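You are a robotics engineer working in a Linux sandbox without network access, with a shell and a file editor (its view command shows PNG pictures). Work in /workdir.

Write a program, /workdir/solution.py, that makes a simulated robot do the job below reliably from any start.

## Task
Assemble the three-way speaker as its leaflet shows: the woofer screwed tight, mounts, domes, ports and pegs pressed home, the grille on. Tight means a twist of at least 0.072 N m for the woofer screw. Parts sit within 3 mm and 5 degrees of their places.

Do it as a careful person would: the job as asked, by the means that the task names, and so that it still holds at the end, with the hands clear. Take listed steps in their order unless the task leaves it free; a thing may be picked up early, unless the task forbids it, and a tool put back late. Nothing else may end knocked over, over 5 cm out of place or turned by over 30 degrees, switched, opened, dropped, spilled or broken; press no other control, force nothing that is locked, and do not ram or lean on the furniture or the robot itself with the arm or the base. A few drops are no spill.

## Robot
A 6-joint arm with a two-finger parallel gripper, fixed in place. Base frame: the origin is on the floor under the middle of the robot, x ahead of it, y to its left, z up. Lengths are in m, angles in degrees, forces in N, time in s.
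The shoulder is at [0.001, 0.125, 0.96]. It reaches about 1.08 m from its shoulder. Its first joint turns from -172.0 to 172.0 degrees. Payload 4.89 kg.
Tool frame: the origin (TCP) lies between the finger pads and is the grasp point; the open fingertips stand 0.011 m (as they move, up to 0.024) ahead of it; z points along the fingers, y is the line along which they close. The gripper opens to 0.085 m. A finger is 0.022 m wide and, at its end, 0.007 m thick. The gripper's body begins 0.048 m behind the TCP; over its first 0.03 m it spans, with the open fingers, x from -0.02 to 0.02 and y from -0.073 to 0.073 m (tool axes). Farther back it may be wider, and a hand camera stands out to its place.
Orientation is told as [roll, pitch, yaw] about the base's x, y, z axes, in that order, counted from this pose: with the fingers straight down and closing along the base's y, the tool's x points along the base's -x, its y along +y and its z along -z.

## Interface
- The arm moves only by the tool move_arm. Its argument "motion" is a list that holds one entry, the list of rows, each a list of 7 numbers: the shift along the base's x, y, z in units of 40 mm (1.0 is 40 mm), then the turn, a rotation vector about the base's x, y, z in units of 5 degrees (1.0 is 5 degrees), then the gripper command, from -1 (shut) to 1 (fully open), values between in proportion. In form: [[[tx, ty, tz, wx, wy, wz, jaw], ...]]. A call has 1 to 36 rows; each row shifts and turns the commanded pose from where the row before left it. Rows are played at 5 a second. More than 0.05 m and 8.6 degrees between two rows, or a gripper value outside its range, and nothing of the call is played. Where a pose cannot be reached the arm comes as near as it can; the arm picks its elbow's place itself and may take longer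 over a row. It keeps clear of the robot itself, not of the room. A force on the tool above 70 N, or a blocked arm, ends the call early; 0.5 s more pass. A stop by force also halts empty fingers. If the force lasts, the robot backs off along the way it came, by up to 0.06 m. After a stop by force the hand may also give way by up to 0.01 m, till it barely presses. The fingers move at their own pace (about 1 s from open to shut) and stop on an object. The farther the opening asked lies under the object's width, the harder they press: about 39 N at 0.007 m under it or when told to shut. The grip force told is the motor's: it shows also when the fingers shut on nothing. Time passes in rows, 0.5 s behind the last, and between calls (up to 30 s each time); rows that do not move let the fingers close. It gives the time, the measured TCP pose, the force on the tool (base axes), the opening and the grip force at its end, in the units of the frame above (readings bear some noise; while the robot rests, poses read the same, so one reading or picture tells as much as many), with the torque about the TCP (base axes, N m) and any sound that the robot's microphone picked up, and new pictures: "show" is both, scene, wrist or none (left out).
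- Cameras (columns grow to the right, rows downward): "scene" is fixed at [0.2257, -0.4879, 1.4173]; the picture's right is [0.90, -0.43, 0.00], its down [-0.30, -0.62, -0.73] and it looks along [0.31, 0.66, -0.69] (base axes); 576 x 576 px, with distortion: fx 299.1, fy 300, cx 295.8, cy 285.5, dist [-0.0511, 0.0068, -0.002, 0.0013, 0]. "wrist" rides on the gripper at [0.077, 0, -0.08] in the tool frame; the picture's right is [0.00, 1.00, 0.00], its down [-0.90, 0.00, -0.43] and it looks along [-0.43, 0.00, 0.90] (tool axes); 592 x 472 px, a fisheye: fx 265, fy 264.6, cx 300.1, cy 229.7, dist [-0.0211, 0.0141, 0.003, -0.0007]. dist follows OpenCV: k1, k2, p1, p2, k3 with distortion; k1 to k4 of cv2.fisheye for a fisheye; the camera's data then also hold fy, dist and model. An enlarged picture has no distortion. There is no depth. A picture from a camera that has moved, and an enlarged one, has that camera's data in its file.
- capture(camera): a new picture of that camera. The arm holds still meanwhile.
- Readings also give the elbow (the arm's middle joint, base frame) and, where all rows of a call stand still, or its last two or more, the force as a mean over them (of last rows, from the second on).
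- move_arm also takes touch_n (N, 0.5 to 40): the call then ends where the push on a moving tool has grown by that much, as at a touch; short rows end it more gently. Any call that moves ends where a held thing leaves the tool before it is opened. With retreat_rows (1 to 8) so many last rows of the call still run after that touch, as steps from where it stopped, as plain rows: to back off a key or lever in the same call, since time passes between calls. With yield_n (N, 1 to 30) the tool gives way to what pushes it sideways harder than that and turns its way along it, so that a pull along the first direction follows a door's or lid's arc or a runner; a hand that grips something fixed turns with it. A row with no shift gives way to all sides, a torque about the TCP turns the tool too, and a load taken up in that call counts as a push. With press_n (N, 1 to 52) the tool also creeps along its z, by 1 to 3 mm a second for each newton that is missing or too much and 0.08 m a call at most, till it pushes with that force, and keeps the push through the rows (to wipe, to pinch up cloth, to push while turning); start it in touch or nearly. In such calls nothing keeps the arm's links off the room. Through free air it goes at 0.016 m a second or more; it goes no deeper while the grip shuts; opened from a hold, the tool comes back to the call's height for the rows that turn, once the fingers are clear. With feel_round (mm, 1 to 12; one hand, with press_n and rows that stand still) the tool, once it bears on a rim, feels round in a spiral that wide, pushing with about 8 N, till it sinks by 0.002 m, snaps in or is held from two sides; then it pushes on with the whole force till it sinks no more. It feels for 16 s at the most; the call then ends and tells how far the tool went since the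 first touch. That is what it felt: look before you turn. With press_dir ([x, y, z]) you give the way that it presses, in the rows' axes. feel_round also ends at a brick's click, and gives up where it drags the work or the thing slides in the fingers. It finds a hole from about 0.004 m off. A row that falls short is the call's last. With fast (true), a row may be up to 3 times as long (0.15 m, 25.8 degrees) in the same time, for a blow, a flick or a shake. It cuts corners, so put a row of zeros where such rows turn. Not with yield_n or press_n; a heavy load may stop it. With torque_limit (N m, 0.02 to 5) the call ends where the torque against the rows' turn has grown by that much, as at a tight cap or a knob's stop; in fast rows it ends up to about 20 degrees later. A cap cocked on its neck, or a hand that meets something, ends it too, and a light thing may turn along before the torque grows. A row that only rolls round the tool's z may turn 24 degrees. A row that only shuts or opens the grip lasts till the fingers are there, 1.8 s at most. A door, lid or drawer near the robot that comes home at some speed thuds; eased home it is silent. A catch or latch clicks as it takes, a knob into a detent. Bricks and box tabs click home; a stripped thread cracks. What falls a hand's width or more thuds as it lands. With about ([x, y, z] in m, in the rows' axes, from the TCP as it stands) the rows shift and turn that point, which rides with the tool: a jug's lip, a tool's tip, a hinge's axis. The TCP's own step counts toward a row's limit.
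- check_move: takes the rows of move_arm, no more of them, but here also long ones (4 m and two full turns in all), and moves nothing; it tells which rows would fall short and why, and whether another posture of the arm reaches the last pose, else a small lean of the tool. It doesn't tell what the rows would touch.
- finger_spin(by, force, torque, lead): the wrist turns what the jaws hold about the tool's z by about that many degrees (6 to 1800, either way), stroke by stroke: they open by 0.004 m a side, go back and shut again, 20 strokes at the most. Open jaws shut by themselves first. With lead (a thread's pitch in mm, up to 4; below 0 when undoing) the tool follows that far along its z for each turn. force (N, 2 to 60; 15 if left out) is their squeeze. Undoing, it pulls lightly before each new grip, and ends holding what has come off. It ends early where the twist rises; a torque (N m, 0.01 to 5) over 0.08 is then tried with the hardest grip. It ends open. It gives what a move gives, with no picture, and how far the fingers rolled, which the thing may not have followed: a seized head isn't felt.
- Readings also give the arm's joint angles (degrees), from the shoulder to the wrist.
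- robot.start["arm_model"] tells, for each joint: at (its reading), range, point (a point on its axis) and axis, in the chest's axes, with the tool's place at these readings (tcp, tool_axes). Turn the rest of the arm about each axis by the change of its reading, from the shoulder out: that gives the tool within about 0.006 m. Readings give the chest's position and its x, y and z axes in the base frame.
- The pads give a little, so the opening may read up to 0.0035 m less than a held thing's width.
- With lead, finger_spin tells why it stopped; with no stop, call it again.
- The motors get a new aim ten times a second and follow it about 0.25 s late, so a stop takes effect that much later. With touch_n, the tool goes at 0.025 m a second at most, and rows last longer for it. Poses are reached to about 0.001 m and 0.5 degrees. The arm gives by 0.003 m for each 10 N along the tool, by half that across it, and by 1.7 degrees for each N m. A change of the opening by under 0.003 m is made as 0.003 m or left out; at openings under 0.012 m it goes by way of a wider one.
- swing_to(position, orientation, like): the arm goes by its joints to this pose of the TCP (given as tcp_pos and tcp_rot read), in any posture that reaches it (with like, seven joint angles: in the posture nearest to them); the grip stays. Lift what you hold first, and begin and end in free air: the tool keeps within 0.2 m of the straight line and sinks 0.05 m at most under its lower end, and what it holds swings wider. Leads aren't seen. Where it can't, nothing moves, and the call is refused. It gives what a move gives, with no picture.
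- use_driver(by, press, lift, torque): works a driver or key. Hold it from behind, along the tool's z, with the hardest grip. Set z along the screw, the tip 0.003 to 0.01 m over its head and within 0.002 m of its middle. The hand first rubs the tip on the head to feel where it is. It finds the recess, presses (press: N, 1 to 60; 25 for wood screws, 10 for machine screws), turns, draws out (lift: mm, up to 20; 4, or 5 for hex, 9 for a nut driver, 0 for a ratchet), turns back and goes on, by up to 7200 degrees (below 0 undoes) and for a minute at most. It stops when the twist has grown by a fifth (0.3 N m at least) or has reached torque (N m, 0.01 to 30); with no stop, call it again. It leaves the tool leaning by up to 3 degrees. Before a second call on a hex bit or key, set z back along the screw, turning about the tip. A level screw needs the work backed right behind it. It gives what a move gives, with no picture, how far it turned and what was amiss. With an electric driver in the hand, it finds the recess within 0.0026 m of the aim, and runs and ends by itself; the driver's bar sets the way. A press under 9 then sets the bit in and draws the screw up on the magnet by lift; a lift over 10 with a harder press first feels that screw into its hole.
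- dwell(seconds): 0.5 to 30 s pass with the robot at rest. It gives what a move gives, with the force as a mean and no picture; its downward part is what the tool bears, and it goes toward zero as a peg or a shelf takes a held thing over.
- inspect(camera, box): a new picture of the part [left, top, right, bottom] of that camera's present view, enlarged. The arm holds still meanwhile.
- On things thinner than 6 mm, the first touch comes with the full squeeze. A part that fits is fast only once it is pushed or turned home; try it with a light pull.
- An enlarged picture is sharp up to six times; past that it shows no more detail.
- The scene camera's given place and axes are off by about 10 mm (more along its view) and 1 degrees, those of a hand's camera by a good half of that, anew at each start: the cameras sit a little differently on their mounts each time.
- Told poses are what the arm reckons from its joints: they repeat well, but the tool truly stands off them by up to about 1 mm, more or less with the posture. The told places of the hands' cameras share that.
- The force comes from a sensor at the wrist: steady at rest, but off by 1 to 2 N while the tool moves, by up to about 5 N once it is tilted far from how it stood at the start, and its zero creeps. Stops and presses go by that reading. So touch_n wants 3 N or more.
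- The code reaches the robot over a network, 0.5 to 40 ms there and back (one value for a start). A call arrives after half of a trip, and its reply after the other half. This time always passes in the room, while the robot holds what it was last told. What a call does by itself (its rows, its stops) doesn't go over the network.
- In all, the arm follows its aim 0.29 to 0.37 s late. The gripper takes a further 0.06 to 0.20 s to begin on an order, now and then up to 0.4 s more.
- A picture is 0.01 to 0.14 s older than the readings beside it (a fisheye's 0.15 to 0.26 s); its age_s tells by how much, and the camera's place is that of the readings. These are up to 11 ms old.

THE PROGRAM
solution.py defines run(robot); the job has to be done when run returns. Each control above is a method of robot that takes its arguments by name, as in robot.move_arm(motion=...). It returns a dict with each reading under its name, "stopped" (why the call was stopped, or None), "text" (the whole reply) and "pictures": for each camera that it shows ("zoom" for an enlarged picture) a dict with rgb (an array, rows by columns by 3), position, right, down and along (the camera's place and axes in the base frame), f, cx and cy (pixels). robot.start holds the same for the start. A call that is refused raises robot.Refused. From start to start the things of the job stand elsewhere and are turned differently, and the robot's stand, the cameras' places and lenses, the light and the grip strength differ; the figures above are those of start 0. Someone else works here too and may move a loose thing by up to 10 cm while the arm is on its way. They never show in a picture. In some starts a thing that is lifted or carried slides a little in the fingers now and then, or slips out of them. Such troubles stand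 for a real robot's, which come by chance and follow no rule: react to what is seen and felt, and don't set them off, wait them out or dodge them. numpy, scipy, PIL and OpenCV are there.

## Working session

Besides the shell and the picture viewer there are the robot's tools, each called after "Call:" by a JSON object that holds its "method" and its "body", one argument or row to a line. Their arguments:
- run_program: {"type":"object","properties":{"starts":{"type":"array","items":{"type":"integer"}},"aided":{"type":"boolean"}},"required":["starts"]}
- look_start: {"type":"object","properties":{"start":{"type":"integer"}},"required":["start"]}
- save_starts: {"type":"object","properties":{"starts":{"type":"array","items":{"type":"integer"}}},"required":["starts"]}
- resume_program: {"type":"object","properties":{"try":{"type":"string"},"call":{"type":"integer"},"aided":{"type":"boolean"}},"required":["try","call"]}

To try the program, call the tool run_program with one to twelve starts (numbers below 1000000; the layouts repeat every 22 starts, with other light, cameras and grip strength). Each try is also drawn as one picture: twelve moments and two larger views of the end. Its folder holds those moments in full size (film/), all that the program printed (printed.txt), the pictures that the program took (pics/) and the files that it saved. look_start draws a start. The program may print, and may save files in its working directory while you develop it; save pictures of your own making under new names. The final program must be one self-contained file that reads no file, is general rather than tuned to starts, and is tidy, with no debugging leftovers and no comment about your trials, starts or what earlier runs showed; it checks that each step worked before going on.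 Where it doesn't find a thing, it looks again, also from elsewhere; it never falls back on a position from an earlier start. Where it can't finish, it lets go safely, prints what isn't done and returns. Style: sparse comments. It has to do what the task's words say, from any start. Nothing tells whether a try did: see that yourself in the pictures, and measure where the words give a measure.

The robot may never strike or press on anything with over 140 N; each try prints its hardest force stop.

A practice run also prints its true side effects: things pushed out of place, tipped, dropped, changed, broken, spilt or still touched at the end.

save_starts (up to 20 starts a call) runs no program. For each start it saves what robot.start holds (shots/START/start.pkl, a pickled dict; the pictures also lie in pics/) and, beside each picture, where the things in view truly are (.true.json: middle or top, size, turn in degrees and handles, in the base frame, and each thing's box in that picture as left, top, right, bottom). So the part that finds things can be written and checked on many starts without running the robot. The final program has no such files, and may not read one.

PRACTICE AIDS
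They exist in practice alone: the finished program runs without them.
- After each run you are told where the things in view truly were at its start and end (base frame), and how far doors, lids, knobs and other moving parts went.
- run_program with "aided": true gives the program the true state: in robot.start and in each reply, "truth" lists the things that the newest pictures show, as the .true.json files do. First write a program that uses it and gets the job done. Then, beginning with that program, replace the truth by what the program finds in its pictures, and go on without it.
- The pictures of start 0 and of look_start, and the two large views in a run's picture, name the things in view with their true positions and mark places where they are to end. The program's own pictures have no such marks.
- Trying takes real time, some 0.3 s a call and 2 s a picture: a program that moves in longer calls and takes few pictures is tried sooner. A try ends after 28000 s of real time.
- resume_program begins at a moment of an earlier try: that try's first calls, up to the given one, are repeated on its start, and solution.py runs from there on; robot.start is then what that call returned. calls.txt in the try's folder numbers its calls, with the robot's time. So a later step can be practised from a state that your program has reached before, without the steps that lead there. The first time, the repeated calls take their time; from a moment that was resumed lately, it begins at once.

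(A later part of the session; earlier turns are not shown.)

```bash
cd /workdir && cut -c1-190 runs/026_start34/log.txt | grep -v cand | sed -n 1,200p
```

```text
  72.6   132 survey [('cabinet', array([0.7 , 0.43, 0.76])), ('screw block', array([0.72, 0.1 , 0.73])), ('peg block', array([0.34, 0.56, 0.73])), ('grille', array([0.54, 0.67, 0.73])), ('tw
 111.2   144    move {'touch_n': 4} | stopped in row 11: touch |  F [-0.2, -0.5, 1.1] err [0.29 0.23 3.9 ]
 112.4   146 height -0.001133 [0. 0. 0.] [-0.   -0.01  0.  ] 0.9998
 112.4   146 ===== woofer seated
 112.4   146 plan woofer direct True cost 0.06/0.19 grasp 0.00 w 20/31 lean 6>6 r 0.91>0.71 z 752.3
 117.0   148    #1 examine woofer q 0.93 d [0.33 0.39 0.  ] rot [0.   0.   0.04]
 122.6   150 grip woofer width 0.02 miss [-0.18 -0.15  0.22] left 0 air 44.84
 127.2   153    #2 regauge woofer q 0.85 d [-0.22  0.07 -0.35] rot [-0.02 -0.02 -0.3 ]
 127.2   153    #3 register cabinet q 0.97 d [ 0.07  0.19 -0.37] rot [ 0.    0.   -0.02]
 128.4   155    #4 regauge woofer q 0.84 d [ 0.08  0.04 -0.1 ] rot [-0.08 -0.24 -0.06]
 128.4   155    #5 register cabinet q 0.95 d [-0.22 -0.01  0.04] rot [0.   0.   0.23]
 132.1   158    #6 regauge woofer q 0.82 d [-0.04 -0.01 -0.01] rot [0.08 0.16 0.05]
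 132.1   158    #7 register cabinet q 0.95 d [0.18 0.19 0.06] rot [ 0.    0.   -0.17]
 135.3   159 insert woofer left 0 of 43.5 off [-0.35 -0.19 -0.27] [-0.4, -0.5, -2.6]
 137.6   161    #8 register cabinet q 0.97 d [-0.28 -0.1  -0.03] rot [ 0.    0.   -0.05]
 137.6   161    #9 sight woofer q 0.9 d [-0.42 -0.08 -2.53] rot [ 0.11 -0.13  0.04] [-0.2   0.28 -0.53]
 137.6   161 woofer holes 0.6157
 137.6   161 checkpoint 19
 137.6   161 ===== screw 1 set in
 137.6   162 plan screw direct True cost 2.48/2.89 grasp 1.10 w 9/20 lean 67>15 r 0.61>0.73 z 792.0
 145.6   165    #10 examine screw q 0.43 d [-0.51  0.52  0.  ] rot [ 0.   -0.   -4.47]
 151.3   167 grip screw width 0.0087 miss [-1.28 -0.02  0.09] left 0 air 0.5934
 158.0   173    #11 regauge screw q 0.8 d [ 0.13 -0.86  0.41] rot [-4.33 -1.17 -0.01]
 158.0   173    #12 register woofer q 0.95 d [ 0.42 -0.3   0.26] rot [ 0.   -0.    0.06]
 159.3   176    #13 regauge screw q 0.87 d [ 0.01 -0.06 -0.  ] rot [-0.53 -0.09 -0.  ]
 159.3   176    #14 register woofer q 0.85 d [ 0.    0.03 -0.03] rot [-0.   -0.    0.02]
 162.2   177 insert screw left 0 of 7.5 off [ 0.14 -0.26 -0.64] [-0.3, 0.7, 0.1]
 164.4   180    #15 register woofer q 0.86 d [0.05 0.16 0.5 ] rot [-0.   -0.   -0.04]
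 164.4   180    #16 sight screw q 0.81 d [0.01 0.11 0.19] rot [-0.42  0.65  0.  ] [-0.03  0.11  4.7 ]
 164.4   180 checkpoint 18
 164.4   180 ===== screw 2 set in
 164.4   181 plan screw direct True cost 2.30/3.21 grasp 1.10 w 9/20 lean 60>22 r 0.74>0.66 z 792.7
 172.7   185    #17 examine screw q 0.37 d [-1.51  0.17  0.  ] rot [-0.    0.   -0.87]
 178.8   187 grip screw width 0.0087 miss [-0.74  0.   -0.26] left 0 air 0.5901
 185.1   193    #18 regauge screw q 0.77 d [0.05 0.74 0.21] rot [ 2.84 -1.81  0.04]
 185.1   193    #19 register woofer q 0.82 d [-0.13  0.07 -0.23] rot [-0.   -0.    0.01]
 186.4   195    #20 regauge screw q 0.83 d [ 0.37 -0.36 -0.09] rot [-0.13 -1.14 -0.  ]
 186.4   195    #21 register woofer q 0.9 d [ 0.05  0.37 -0.11] rot [-0.    0.    0.01]
 189.3   197 insert screw left 0 of 7.5 off [-0.29 -0.08 -0.7 ] [-0.4, -1.2, 0.5]
 191.6   200    #22 register woofer q 0.85 d [ 0.01 -0.1  -0.27] rot [-0.    0.    0.05]
 191.6   200    #23 sight screw q 0.86 d [-0.1  -0.07  0.21] rot [ 0.66 -0.51  0.  ] [0.03 0.03 4.71]
 191.6   200 checkpoint 17
 191.6   200 ===== screw 3 set in
 191.6   201 plan screw direct False cost 0.58/3.20 grasp 0.55 w 9/20 lean 0>0 r 0.55>0.59 z 723.6
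 195.9   204    #24 examine screw q 0.42 d [-1.    2.12  0.  ] rot [-0.   -0.   -2.93]
 201.6   206 grip screw width 0.0087 miss [-0.31  0.43  0.28] left 0 air 0.1985
 210.6   213 plan screw direct True cost 1.96/2.87 grasp 0.50 w 9/20 lean 67>15 r 0.59>0.69 z 792.1
 218.1   217    #25 examine screw q 0.28 d [ 0.41 -0.26  0.  ] rot [ 0.   -0.    1.36]
 223.9   219 grip screw width 0.0087 miss [-0.6   0.21  0.27] left 0 air 0.2625
 232.8   227    #26 regauge screw q 0.8 d [-0.09  0.72  0.32] rot [ 3.73 -0.51 -0.04]
 232.8   227    #27 register woofer q 0.83 d [-0.25 -0.14  0.2 ] rot [-0.    0.   -0.06]
 234.1   229    #28 regauge screw q 0.82 d [ 0.05 -0.12 -0.03] rot [-0.68  0.17  0.01]
 234.1   230    #29 register woofer q 0.9 d [0.42 0.13 0.23] rot [0.   0.   0.02]
 236.3   232    move {'touch_n': 6} | stopped in row 7: touch |  F [-0.4, -1.7, 0.6] err [ 0.03 -0.31  7.99]
 236.3   232 insert screw left 7.986 of 7.5 off [ 0.03 -0.31  7.99] [-0.4, -1.7, 0.6]
 236.3   233    #30 regauge screw q 0.88 d [ 0.01 -0.02 -0.01] rot [-0.08  0.13  0.  ]
 236.3   234    #31 register woofer q 0.58 d [-1.1  -2.54 -1.12] rot [ 0.    0.   -0.07]
 236.3   234 rim 1.487 [ 1.88  0.6  17.49]
 237.6   237    #32 regauge screw q 0.85 d [ 0.07  0.03 -0.01] rot [ 0.36  0.01 -0.  ]
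 237.6   237    #33 register woofer q 0.6 d [-0.01  0.14  0.08] rot [-0.   -0.   -0.02]
 239.7   239    move {'touch_n': 6} | stopped in row 6: touch |  F [-0.3, -1.0, 0.5] err [0.4  0.17 7.45]
 239.7   239 insert screw left 7.453 of 7.5 off [0.4  0.17 7.45] [-0.3, -1.0, 0.5]
 239.7   241    #34 regauge screw q 0.87 d [-0.01  0.03  0.04] rot [-0.02 -0.01  0.  ]
 239.7   241    #35 register woofer q 0.56 d [-0.21 -0.31 -0.13] rot [ 0.    0.   -0.03]
 239.7   241 rim 0.04267 [ 0.3   0.29 16.04]
 241.0   244    #36 regauge screw q 0.87 d [-0.   -0.1  -0.08] rot [-0.25  0.07  0.  ]
 241.0   244    #37 register woofer q 0.57 d [0.12 0.23 0.14] rot [ 0.   -0.   -0.02]
 243.3   246    move {'touch_n': 6} | stopped in row 7: touch |  F [-0.2, -0.9, 0.4] err [-0.24 -0.49  7.12]
 243.3   246 insert screw left 7.123 of 7.5 off [-0.24 -0.49  7.12] [-0.2, -0.9, 0.4]
 243.3   248    #38 regauge screw q 0.82 d [0.02 0.02 0.01] rot [ 0.06 -0.06 -0.  ]
 243.3   248    #39 register woofer q 0.58 d [-0.21 -0.2  -0.08] rot [-0.    0.   -0.05]
 243.3   248 rim -0.4704 [-0.07  0.12 15.53]
 244.6   251    #40 regauge screw q 0.83 d [-0.03  0.01 -0.  ] rot [0.03 0.11 0.  ]
 244.6   251    #41 register woofer q 0.59 d [-0.06 -0.1   0.02] rot [ 0.   -0.   -0.01]
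 246.9   253    move {'touch_n': 6} | stopped in row 7: touch |  F [0.1, -1.3, 0.6] err [0.26 0.03 7.44]
 246.9   253 insert screw left 7.441 of 7.5 off [0.26 0.03 7.44] [0.1, -1.3, 0.6]
 246.9   255    #42 regauge screw q 0.85 d [-0.01  0.03  0.03] rot [ 0.02 -0.05 -0.  ]
 246.9   255    #43 register woofer q 0.59 d [-0.13  0.1   0.06] rot [ 0.    0.   -0.03]
 246.9   255 rim -0.2955 [-0.42  0.03 15.7 ]
 248.2   258    #44 regauge screw q 0.83 d [-0.01 -0.05 -0.05] rot [-0.06  0.11  0.  ]
 248.2   258    #45 register woofer q 0.58 d [0.34 0.18 0.14] rot [-0.    0.    0.02]
 250.2   260    move {'touch_n': 6} | stopped in row 6: touch |  F [0.0, -0.6, 0.4] err [ 0.   -0.04  7.09]
 250.2   260 insert screw left 7.087 of 7.5 off [ 0.   -0.04  7.09] [0.0, -0.6, 0.4]
 250.2   262    #46 regauge screw q 0.87 d [0.03 0.03 0.02] rot [ 0.12 -0.03 -0.  ]
 250.2   262    #47 register woofer q 0.54 d [-0.07 -0.06  0.02] rot [ 0.   -0.   -0.01]
 250.2   262 rim -0.337 [ 0.29  0.35 15.66]
 264.7   278 plan screw direct True cost 1.63/2.54 grasp 0.50 w 9/20 lean 67>15 r 0.59>0.69 z 791.7
 266.8   280    #48 examine screw q 0.31 d [-0.12 -1.64 -0.  ] rot [ 0.   -0.   -0.68]
 272.5   284 grip screw width 0.0087 miss [-0.62 -0.11  0.1 ] left 0 air 0.2624
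 281.6   298    #49 regauge screw q 0.72 d [0.2  0.31 0.1 ] rot [ 1.85 -0.79 -0.03]
 281.6   298    #50 register woofer q 0.64 d [2.02 1.35 0.9 ] rot [-0.  -0.   0.1]
 282.9   301    #51 regauge screw q 0.83 d [ 0.01  0.19 -0.01] rot [ 1.56 -0.32 -0.03]
 282.9   301    #52 register woofer q 0.89 d [-1.36  0.56  0.02] rot [ 0.   -0.   -0.02]
 285.8   304 insert screw left 0 of 7.5 off [ 0.57 -0.31  0.39] [-0.2, -0.5, 0.2]
 288.0   308    #53 register woofer q 0.85 d [ 0.18  0.26 -0.11] rot [0.   0.   0.04]
 288.0   308    #54 sight screw q 0.83 d [ 0.06 -0.06 -0.15] rot [ 0.08  0.47 -0.  ] [-0.05 -0.    4.35]
 288.0   308 checkpoint 16
 288.0   308 ===== screw 4 set in
 288.0   309 plan screw direct False cost 0.35/2.94 grasp 0.25 w 9/20 lean 0>0 r 0.76>0.59 z 723.6
 292.2   313    #55 examine screw q 0.36 d [0.1  0.94 0.  ] rot [ 0.   -0.    5.84]
 296.5   315    move {'touch_n': 4} | stopped in row 9: touch |  F [-0.5, 0.0, 0.8] err [0.51 0.54 1.37]
 297.9   317 grip screw width 0.0087 miss [-0.74  0.1   0.2 ] left 1.375 air 0.1987
 308.1   329    move {'touch_n': 4} | stopped in row 9: touch |  F [-0.5, 0.3, 0.6] err [0.45 0.08 0.64]
 310.5   331 plan screw direct True cost 1.78/2.62 grasp 0.50 w 9/20 lean 67>15 r 0.59>0.76 z 792.5
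 315.0   335    #56 examine screw q 0.36 d [ 1.11 -1.04 -0.  ] rot [ 0.   -0.   -2.09]
 320.7   338 grip screw width 0.0087 miss [-0.38  0.79  0.93] left 0 air 0.2624
 327.3   348    #57 regauge screw q 0.89 d [-0.39 -0.04 -0.24] rot [-1.78  3.76 -0.07]
 327.3   348    #58 register woofer q 0.82 d [ 0.18 -0.1   0.24] rot [ 0.   -0.    0.05]
 328.6   351    #59 regauge screw q 0.84 d [-0.13  0.05 -0.04] rot [-0.32  0.68 -0.02]
 328.6   351    #60 register woofer q 0.86 d [ 0.53  0.14 -0.34] rot [-0.   -0.    0.02]
 331.5   355 insert screw left 0 of 7.5 off [-0.03  0.72 -0.52] [-0.4, 0.5, 0.1]
 333.6   359    #61 register woofer q 0.86 d [-0.41 -0.25  0.46] rot [-0.    0.    0.05]
 333.6   359    #62 sight screw q 0.85 d [ 0.16 -0.1   0.13] rot [0.49 0.76 0.  ] [ 0.   -0.03  4.63]
 333.6   359 checkpoint 15
 333.6   359 ===== screw 1 tight
 346.4   369    #63 register woofer q 0.87 d [-0.29  0.16 -0.23] rot [ 0.   0.  -0.1]
 346.4   369    #64 sight screw q 0.73 d [ 0.   -0.34 -0.39] rot [-0.53 -0.34  0.  ] [-0.35 -0.18  4.31]
 346.4   369 tighten: sweep 337.5 lean 0
 356.3   385 stroke 338 None 0.0087 [-0.02, -0.06, 0.02] [0.1, 0.0, 0.0] None
 364.4   398 stroke 338 None 0.0087 [-0.05, -0.04, 0.01] [-1.9, -3.1, -0.1] None
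 372.2   414 stroke 338 None 0.0087 [-0.11, -0.01, 0.01] [-0.9, -2.8, -0.3] None
 381.0   431 stroke 338 None 0.0087 [-0.05, 0.0, 0.01] [-1.1, -2.9, 0.1] None
 389.0   447 stroke 338 None 0.0087 [-0.03, 0.02, -0.01] [0.0, 0.0, 0.2] None
 397.2   461 stroke 338 None 0 [-0.08, -0.06, 0.02] [1.2, -1.4, 4.6] None
 400.6   466    #65 register woofer q 0.94 d [ 0.02  0.03 -0.36] rot [-0.   -0.   -0.03]
 400.6   466    #66 sight screw q 0.78 d [-0.18 -0.01 -1.47] rot [ 0.11 -0.01  0.  ] [-0.09  0.15 -0.47]
 411.3   474    #67 register woofer q 0.94 d [ 0.13 -0.03  0.07] rot [-0.   -0.   -0.05]
 411.3   474    #68 sight screw q 0.77 d [-0.1   0.15 -0.21] rot [-0.67 -0.13 -0.  ] [-0.11  0.24 -0.68]
 411.3   474 tighten: sweep 337.5 lean 0
 419.6   486    move {'torque_limit': 0.075, 'fast': True} | stopped in row 13: the torque grew by the amount asked |  F [-0.5, -0.3, 0.2] err [-0.1  0.1 -0.2]
 419.6   486 stroke 171 stopped in row 13: the torque grew by the amount asked; the  0.0084 [0.04, -0.08, -0.03] [-0.5, -0.3, 0.2] None
 423.7   491    move {'torque_limit': 0.082, 'fast': True} | stopped in row 14: the torque grew by the amount asked |  F [-0.5, 0.1, 0.2] err [-0.2  0.1  0. ]
 423.7   491 stroke 5 stopped in row 14: the torque grew by the amount asked; the  0.0087 [-0.03, -0.08, -0.04] [-0.5, 0.1, 0.2] None
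 426.3   495    #69 register woofer q 0.88 d [-0.13 -0.15 -0.24] rot [-0.   -0.   -0.02]
 426.3   495    #70 sight screw q 0.82 d [-0.01  0.19 -1.53] rot [-0.53 -0.15 -0.  ] [ 0.08  0.04 -0.53]
 426.3   495 checkpoint 14
 426.3   495 ===== screw 2 tight
 429.1   499    #71 register woofer q 0.97 d [0.   0.1  0.17] rot [ 0.   -0.   -0.01]
 429.1   499    #72 sight screw q 0.82 d [ 0.19  0.09 -0.48] rot [0.09 0.02 0.  ] [ 0.22 -0.07  4.23]
 429.1   499 tighten: sweep 330 lean 0
 438.3   509 stroke 330 None 0.0087 [-0.04, -0.04, 0.02] [-0.4, 0.2, 0.1] None
 446.8   520    move {'torque_limit': 0.075, 'fast': True} | stopped in row 33: the torque grew by the amount asked |  F [-1.6, -0.2, -0.1] err [-0.2  0.1 -1.4]
 446.8   520 stroke 302 stopped in row 33: the torque grew by the amount asked; the  0.0087 [-0.03, -0.09, -0.01] [-1.6, -0.2, -0.1] None
 453.6   527 stroke 40 None 0.0087 [-0.09, -0.11, 0.0] [-0.7, 0.4, -0.3] None
 457.4   532    move {'torque_limit': 0.075, 'fast': True} | stopped in row 12: the torque grew by the amount asked |  F [-0.4, 0.7, -0.1] err [-0.3  0.1 -1.4]
 457.4   532 stroke 111 stopped in row 12: the torque grew by the amount asked; the  0.0087 [-0.09, -0.06, 0.0] [-0.4, 0.7, -0.1] None
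 462.3   539 stroke 40 None 0.0087 [-0.12, -0.03, 0.04] [-0.1, 0.7, 0.1] None
 465.3   544    move {'torque_limit': 0.075, 'fast': True} | stopped in row 10: the torque grew by the amount asked |  F [-0.9, 0.4, -0.4] err [-0.5  0.2 -1.4]
 465.3   544 stroke 62 stopped in row 10: the torque grew by the amount asked; the  0.0087 [-0.09, -0.02, 0.0] [-0.9, 0.4, -0.4] None
 469.9   550 stroke 40 None 0.0087 [-0.13, -0.08, 0.01] [-0.6, 0.7, 0.1] None
 473.1   555    move {'torque_limit': 0.075, 'fast': True} | stopped in row 10: the torque grew by the amount asked |  F [-0.9, 0.5, 0.1] err [-0.5  0.  -1.3]
 473.1   555 stroke 57 stopped in row 10: the torque grew by the amount asked; the  0.0087 [-0.07, -0.13, 0.0] [-0.9, 0.5, 0.1] None
 477.9   562 stroke 40 None 0.0087 [-0.07, -0.06, 0.01] [-0.3, 0.3, -0.4] None
 481.6   570    move {'torque_limit': 0.075, 'fast': True} | stopped in row 9: the torque grew by the amount asked |  F [-0.1, -0.2, -0.1] err [-1.2 -0.4 -1.3]
 481.6   570 stroke 76 stopped in row 9: the torque grew by the amount asked; the c 0.0087 [-0.02, -0.02, -0.03] [-0.1, -0.2, -0.1] None
 486.4   580    move {'torque_limit': 0.082, 'fast': True} | stopped in row 17: the torque grew by the amount asked |  F [-0.6, 0.6, 0.3] err [-1.1 -0.3 -1.3]
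 486.4   580 stroke 35 stopped in row 17: the torque grew by the amount asked; the  0.0093 [-0.07, -0.04, -0.03] [-0.6, 0.6, 0.3] None
 489.1   586    #73 register woofer q 0.96 d [-0.67 -0.08  0.03] rot [-0.    0.   -0.18]
 489.1   586    #74 sight screw q 0.76 d [-0.04 -0.07  0.97] rot [ 0.26 -0.02 -0.  ] [-0.04  0.02  1.97]
 491.6   589    #75 register woofer q 0.98 d [-0.08 -0.17  0.  ] rot [ 0.   -0.   -0.09]
 491.6   589    #76 sight screw q 0.77 d [0.17 0.04 0.21] rot [-0.09  0.18  0.  ] [ 0.05 -0.08  2.19]
 491.6   589 tighten: sweep 330 lean 0
 500.4   599 stroke 330 None 0.0087 [-0.08, -0.06, 0.02] [-0.4, 0.3, 0.1] None
 508.6   610 stroke 330 None 0.0087 [-0.11, -0.08, 0.01] [-0.4, 0.6, 0.1] None
 517.8   621 stroke 330 None 0.0087 [-0.12, -0.1, 0.0] [-0.7, 0.5, 0.3] None
 523.6   627    move {'torque_limit': 0.075, 'fast': True} | stopped in row 23: the torque grew by the amount asked |  F [-0.2, -0.1, 0.3] err [-0.1 -0.3 -0.3]
 523.6   627 stroke 54 stopped in row 23: the torque grew by the amount asked; the  0.0087 [-0.12, -0.1, 0.0] [-0.2, -0.1, 0.3] None
 528.4   633    move {'torque_limit': 0.082, 'fast': True} | stopped in row 13: the torque grew by the amount asked |  F [-0.2, 0.2, 0.2] err [-0.1 -0.1 -0.2]
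 528.4   633 stroke 23 stopped in row 13: the torque grew by the amount asked; the  0.0087 [-0.05, -0.02, -0.04] [-0.2, 0.2, 0.2] None
 530.8   637    #77 register woofer q 0.98 d [-0.28 -0.05 -0.09] rot [ 0.    0.   -0.15]
 530.8   637    #78 sight screw q 0.78 d [ 0.05 -0.06 -1.45] rot [-0.29 -0.06 -0.  ] [-0.06 -0.12 -0.45]
 530.8   638 checkpoint 13
 530.8   638 ===== screw 3 tight
 533.8   641    #79 register woofer q 0.98 d [-0.01 -0.28  0.1 ] rot [ 0.   -0.    0.01]
 533.8   641    #80 sight screw q 0.77 d [-0.02  0.41 -0.4 ] rot [ 0.02  0.01 -0.  ] [0.28 0.24 3.96]
 533.8   641 tighten: sweep 337.5 lean 0
 543.3   650    move {'torque_limit': 0.075, 'fast': True} | stopped in row 18: the torque grew by the amount asked |  F [-0.3, 0.4, 0.4] err [ 0.1 -0.3 -0.5]
 543.3   650 stroke 308 stopped in row 18: the torque grew by the amount asked; the  0.0087 [-0.06, -0.08, 0.0] [-0.3, 0.4, 0.4] None
 550.1   658 stroke 40 None 0.0087 [-0.02, -0.09, 0.02] [-0.5, 0.3, -0.3] None
 553.9   665    move {'torque_limit': 0.075, 'fast': True} | stopped in row 10: the torque grew by the amount asked |  F [-0.1, 0.5, 0.4] err [ 0.1 -0.1 -0.7]
 553.9   665 stroke 86 stopped in row 10: the torque grew by the amount asked; the  0.0087 [-0.08, -0.05, -0.01] [-0.1, 0.5, 0.4] None
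 558.5   673 stroke 40 None 0.0087 [-0.1, -0.16, 0.01] [-1.2, 0.8, 0.4] None
 562.2   680    move {'torque_limit': 0.075, 'fast': True} | stopped in row 9: the torque grew by the amount asked |  F [-0.9, 0.0, 0.7] err [ 0.1 -0.2 -0.7]
 562.2   680 stroke 78 stopped in row 9: the torque grew by the amount asked; the c 0.0087 [0.02, -0.12, 0.0] [-0.9, 0.0, 0.7] None
 566.8   689 stroke 40 None 0.0087 [-0.05, -0.1, 0.04] [-0.5, 0.4, 0.2] None
 570.7   698    move {'torque_limit': 0.075, 'fast': True} | stopped in row 11: the torque grew by the amount asked |  F [-0.6, 0.9, 0.7] err [ 0.1 -0.2 -0.7]
 570.7   698 stroke 105 stopped in row 11: the torque grew by the amount asked; the  0.0087 [-0.11, -0.09, 0.02] [-0.6, 0.9, 0.7] None
 575.8   709    move {'torque_limit': 0.082, 'fast': True} | stopped in row 17: the torque grew by the amount asked |  F [-0.4, 0.7, 0.6] err [ 0.1 -0.2 -0.7]
 575.8   709 stroke 30 stopped in row 17: the torque grew by the amount asked; the  0.0087 [-0.06, -0.05, -0.03] [-0.4, 0.7, 0.6] None
 577.9   714    #81 register woofer q 0.92 d [0.05 0.29 0.11] rot [-0.    0.   -0.14]
 577.9   714    #82 sight screw q 0.75 d [0.   0.24 1.34] rot [-0.15  0.25  0.  ] [0.16 0.16 2.34]
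 580.2   717    #83 register woofer q 0.96 d [0.04 0.01 0.01] rot [-0.    0.   -0.02]
 580.2   717    #84 sight screw q 0.78 d [-0.17 -0.17 -0.4 ] rot [ 0.81 -0.07 -0.  ] [0.04 0.27 1.94]
 580.2   717 tighten: sweep 337.5 lean 0
 590.3   729    move {'torque_limit': 0.075, 'fast': True} | stopped in row 18: the torque grew by the amount asked |  F [-0.3, 0.4, 0.1] err [ 0.1  0.  -0.6]
 590.3   729 stroke 331 stopped in row 18: the torque grew by the amount asked; the  0.0093 [-0.06, -0.09, 0.0] [-0.3, 0.4, 0.1] None
 598.0   743    move {'torque_limit': 0.082, 'fast': True} | stopped in row 28: the torque grew by the amount asked |  F [-0.1, 1.0, 0.3] err [ 0.2  0.4 -0.7]
 598.0   743 stroke 39 stopped in row 28: the torque grew by the amount asked; the  0.0093 [-0.09, -0.07, -0.02] [-0.1, 1.0, 0.3] None
 600.0   747    #85 register woofer q 0.9 d [-0.03 -0.31 -0.06] rot [ 0.   -0.   -0.07]
 600.0   747    #86 sight screw q 0.76 d [-0.05  0.31  0.28] rot [-0.21  0.16  0.  ] [0.18 0.21 1.28]
```

```bash
cd /workdir && ls runs | tail -8; ls runs/026_start34 | grep -v '^f[0-9]' ; cat runs/026_start34/printed.txt | tail -30; tail -5 runs/026_start34/calls.txt; cut -c1-190 runs/026_start34/log.txt | grep -v cand | sed -n '200,260p'
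```

```text
023_start18
023_start19
023_start21
024_start0
025_start28
025_start34
026_start28
026_start34
calls.txt
film
film.png
log.txt
moves.pkl
pics
printed.txt
solution.py
state12.pkl
state13.pkl
state14.pkl
state15.pkl
state16.pkl
state17.pkl
state18.pkl
state19.pkl
the screw does not go into its hole; trying again
the screw is not tight; trying again
the screw is not tight; trying again
the screw is not tight; trying again
the screw is not tight; trying again
the screw is not tight; trying again
the screw is not tight; trying again
the screw is not tight; trying again
the screw is not tight; trying again
the screw is not tight; trying again
the screw is not tight; trying again
the screw is not tight
Not done: screw 4 tight, midrange mount home, tweeter mount home, midrange dome home, tweeter dome home, port 1 home, port 2 home, peg 1 home, peg 2 home, peg 3 home, peg 4 home, grille home
392 786.0 s move_arm
393 787.0 s move_arm
394 787.1 s inspect
395 787.1 s inspect
396 789.5 s move_arm
 600.0   747    #86 sight screw q 0.76 d [-0.05  0.31  0.28] rot [-0.21  0.16  0.  ] [0.18 0.21 1.28]
 602.5   750    #87 register woofer q 0.97 d [-0.14  0.07 -0.05] rot [-0.    0.   -0.03]
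 602.5   750    #88 sight screw q 0.69 d [0.11 0.01 0.18] rot [ 0.28  0.25 -0.  ] [0.27 0.19 1.46]
 602.5   750 tighten: sweep 337.5 lean 0
 612.2   760 stroke 338 None 0.0087 [-0.07, -0.03, 0.01] [-0.5, 0.5, -0.1] None
 620.9   772 stroke 338 None 0.0087 [-0.05, -0.11, 0.01] [-0.6, 0.4, 0.2] None
 628.7   782 stroke 338 None 0.0087 [-0.01, -0.1, -0.01] [-0.3, 0.5, -0.5] None
 635.1   788    move {'torque_limit': 0.075, 'fast': True} | stopped in row 24: the held thing left the tool |  F [0.2, 0.2, 0.7] err [ 0.6 -0.1  2.7]
 635.1   788 stroke 114 stopped in row 24: the held thing left the tool; the command 0 [-0.03, -0.04, 0.0] [0.2, 0.2, 0.7] None
 638.0   792    #89 register woofer q 0.85 d [-0.    0.18  0.04] rot [-0.    0.   -0.05]
 638.0   792    #90 sight screw q 0.71 d [ 0.22  0.09 -1.47] rot [-0.34  0.56  0.  ] [ 0.09 -0.08 -0.47]
 642.6   795    #91 register woofer q 0.99 d [ 0.18 -0.41  0.07] rot [-0.   -0.   -0.01]
 642.6   795    #92 sight screw q 0.73 d [-0.02  0.17 -0.18] rot [ 0.08 -0.21  0.  ] [ 0.25  0.01 -0.66]
 642.6   796 tighten: sweep 337.5 lean 0
 649.1   800    move {'torque_limit': 0.075, 'fast': True} | stopped in row 5: the torque grew by the amount asked |  F [0.0, 0.9, -0.4] err [-0.1  0.2 -0.1]
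 649.1   800 stroke 9 stopped in row 5: the torque grew by the amount asked; the c 0.0087 [-0.12, 0.01, -0.06] [0.0, 0.9, -0.4] None
 652.1   803    move {'torque_limit': 0.082, 'fast': True} | stopped in row 8: the torque grew by the amount asked |  F [0.0, 0.4, 0.2] err [-0.1  0.2 -0.2]
 652.1   803 stroke 10 stopped in row 8: the torque grew by the amount asked; the c 0.0087 [-0.04, -0.06, -0.03] [0.0, 0.4, 0.2] None
 654.2   806    #93 register woofer q 0.97 d [-0.12 -0.08 -0.2 ] rot [ 0. -0.  0.]
 654.2   806    #94 sight screw q 0.79 d [ 0.19  0.32 -1.73] rot [0.04 0.1  0.  ] [ 0.37  0.04 -0.73]
 654.2   806 checkpoint 12
 654.2   806 ===== screw 4 tight
 656.9   809    #95 register woofer q 0.88 d [-0.01 -0.36  0.41] rot [-0.   -0.    0.01]
 656.9   809    #96 sight screw q 0.78 d [-0.12  1.01  0.06] rot [-1.43 -0.56  0.  ] [0.62 0.42 4.7 ]
 656.9   810 tighten: sweep 337.5 lean 0
 666.0   819 stroke 338 None 0.0087 [0.06, -0.12, 0.0] [-1.9, 4.2, 0.2] None
 673.8   829 stroke 338 None 0.0087 [0.03, -0.04, 0.01] [-1.6, 4.3, 0.4] None
 682.1   840 stroke 338 None 0.0087 [0.05, -0.13, 0.02] [0.3, 2.9, -0.3] None
 690.4   852 stroke 338 None 0.0087 [0.02, -0.11, 0.01] [1.2, 4.2, 0.0] None
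 700.2   867 stroke 338 None 0.0087 [0.07, -0.1, 0.01] [1.5, 3.3, 0.2] None
 708.6   880 stroke 338 None 0.0087 [0.04, -0.09, 0.02] [2.1, 3.8, 0.4] None
 714.9   887    move {'torque_limit': 0.075, 'fast': True} | stopped in row 27: the torque grew by the amount asked |  F [-0.6, 0.5, 4.0] err [-0.1  0.7  1.5]
 714.9   887 stroke 150 stopped in row 27: the torque grew by the amount asked; the  0 [-0.09, 0.03, 0.01] [-0.6, 0.5, 4.0] None
 719.0   892    move {'torque_limit': 0.082, 'fast': True} | stopped in row 11: the torque grew by the amount asked |  F [-0.1, 1.1, 0.9] err [-0.5  1.5  2.7]
 719.0   892 stroke 1 stopped in row 11: the torque grew by the amount asked; the  0 [-0.12, -0.03, 0.02] [-0.1, 1.1, 0.9] None
 721.2   895    #97 register woofer q 0.58 d [ 1.84 -0.01 -0.13] rot [-0.  0. -0.]
 721.2   895    #98 sight screw q 0.66 d [-0.28  0.47  0.99] rot [-0.62 -0.64 -0.  ] [0.2  0.34 1.99]
 723.0   898    #99 register woofer q 0.92 d [-1.46 -0.26  0.61] rot [-0.    0.    0.02]
 723.0   898    #100 sight screw q 0.75 d [ 0.09  0.51 -2.65] rot [-1.02 -0.16 -0.  ] [ 0.54  0.43 -0.65]
 723.0   898 tighten: sweep 337.5 lean 0
 729.6   902    move {'torque_limit': 0.075, 'fast': True} | stopped in row 5: the torque grew by the amount asked |  F [0.1, 1.3, 0.4] err [0.  0.5 0.1]
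 729.6   902 stroke 5 stopped in row 5: the torque grew by the amount asked; the c 0.0087 [-0.06, -0.03, -0.01] [0.1, 1.3, 0.4] None
 732.0   905    move {'torque_limit': 0.082, 'fast': True} | stopped in row 6: the torque grew by the amount asked |  F [-0.3, 0.5, 0.5] err [0.1 0.6 0.1]
 732.0   905 stroke 1 stopped in row 6: the torque grew by the amount asked; the c 0.0087 [-0.05, -0.06, -0.06] [-0.3, 0.5, 0.5] None
 734.1   908    #101 register woofer q 0.61 d [ 1.74  0.19 -0.09] rot [ 0. -0.  0.]
 734.1   908    #102 sight screw q 0.65 d [-0.18  0.57  0.93] rot [-0.68 -0.7  -0.  ] [0.34 0.3  1.93]
 735.8   910    #103 register woofer q 0.7 d [ 0.34 -0.02  0.27] rot [ 0.   -0.   -0.01]
 735.8   911    #104 sight screw q 0.69 d [-0.12  0.28  0.33] rot [-0.49 -0.11 -0.  ] [0.45 0.49 2.27]
 735.8   911 tighten: sweep 337.5 lean 0
 743.1   916    move {'torque_limit': 0.075, 'fast': True} | stopped in row 6: the held thing left the tool |  F [0.4, 0.4, 1.3] err [ 1.3 -0.7  1.5]
 743.1   916 stroke 51 stopped in row 6: the held thing left the tool; the commande 0 [-0.03, 0.01, 0.01] [0.4, 0.4, 1.3] None
 745.3   919    #105 register woofer q 0.93 d [-2.39  0.01 -0.38] rot [ 0.   -0.   -0.07]
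 745.3   919    #106 sight screw q 0.76 d [ 0.21  0.33 -0.59] rot [-0.75  0.23 -0.  ] [ 0.26 -0.03  0.41]
 748.3   922    #107 register woofer q 0.93 d [ 0.13 -0.22  0.12] rot [-0.   -0.    0.01]
 748.3   922    #108 sight screw q 0.77 d [-0.03  0.37  0.09] rot [-0.44 -0.16  0.  ] [0.5  0.14 0.49]
 748.3   922 tighten: sweep 337.5 lean 0
 755.8   927    move {'torque_limit': 0.075, 'fast': True} | stopped in row 7: the held thing left the tool |  F [0.3, 0.9, 1.2] err [-0.1 -0.1  2. ]
 755.8   927 stroke 80 stopped in row 7: the held thing left the tool; the commande 0 [-0.06, -0.04, 0.0] [0.3, 0.9, 1.2] None
 758.0   930    #109 register woofer q 0.95 d [-0.19  0.31 -0.46] rot [-0.   -0.   -0.07]
 758.0   930    #110 sight screw q 0.72 d [-0.14  0.21 -0.66] rot [-0.84 -0.04  0.  ] [-0.02  0.15  0.34]
 761.8   934    #111 register woofer q 0.91 d [ 0.3  -0.32  0.23] rot [-0.   -0.    0.01]
```

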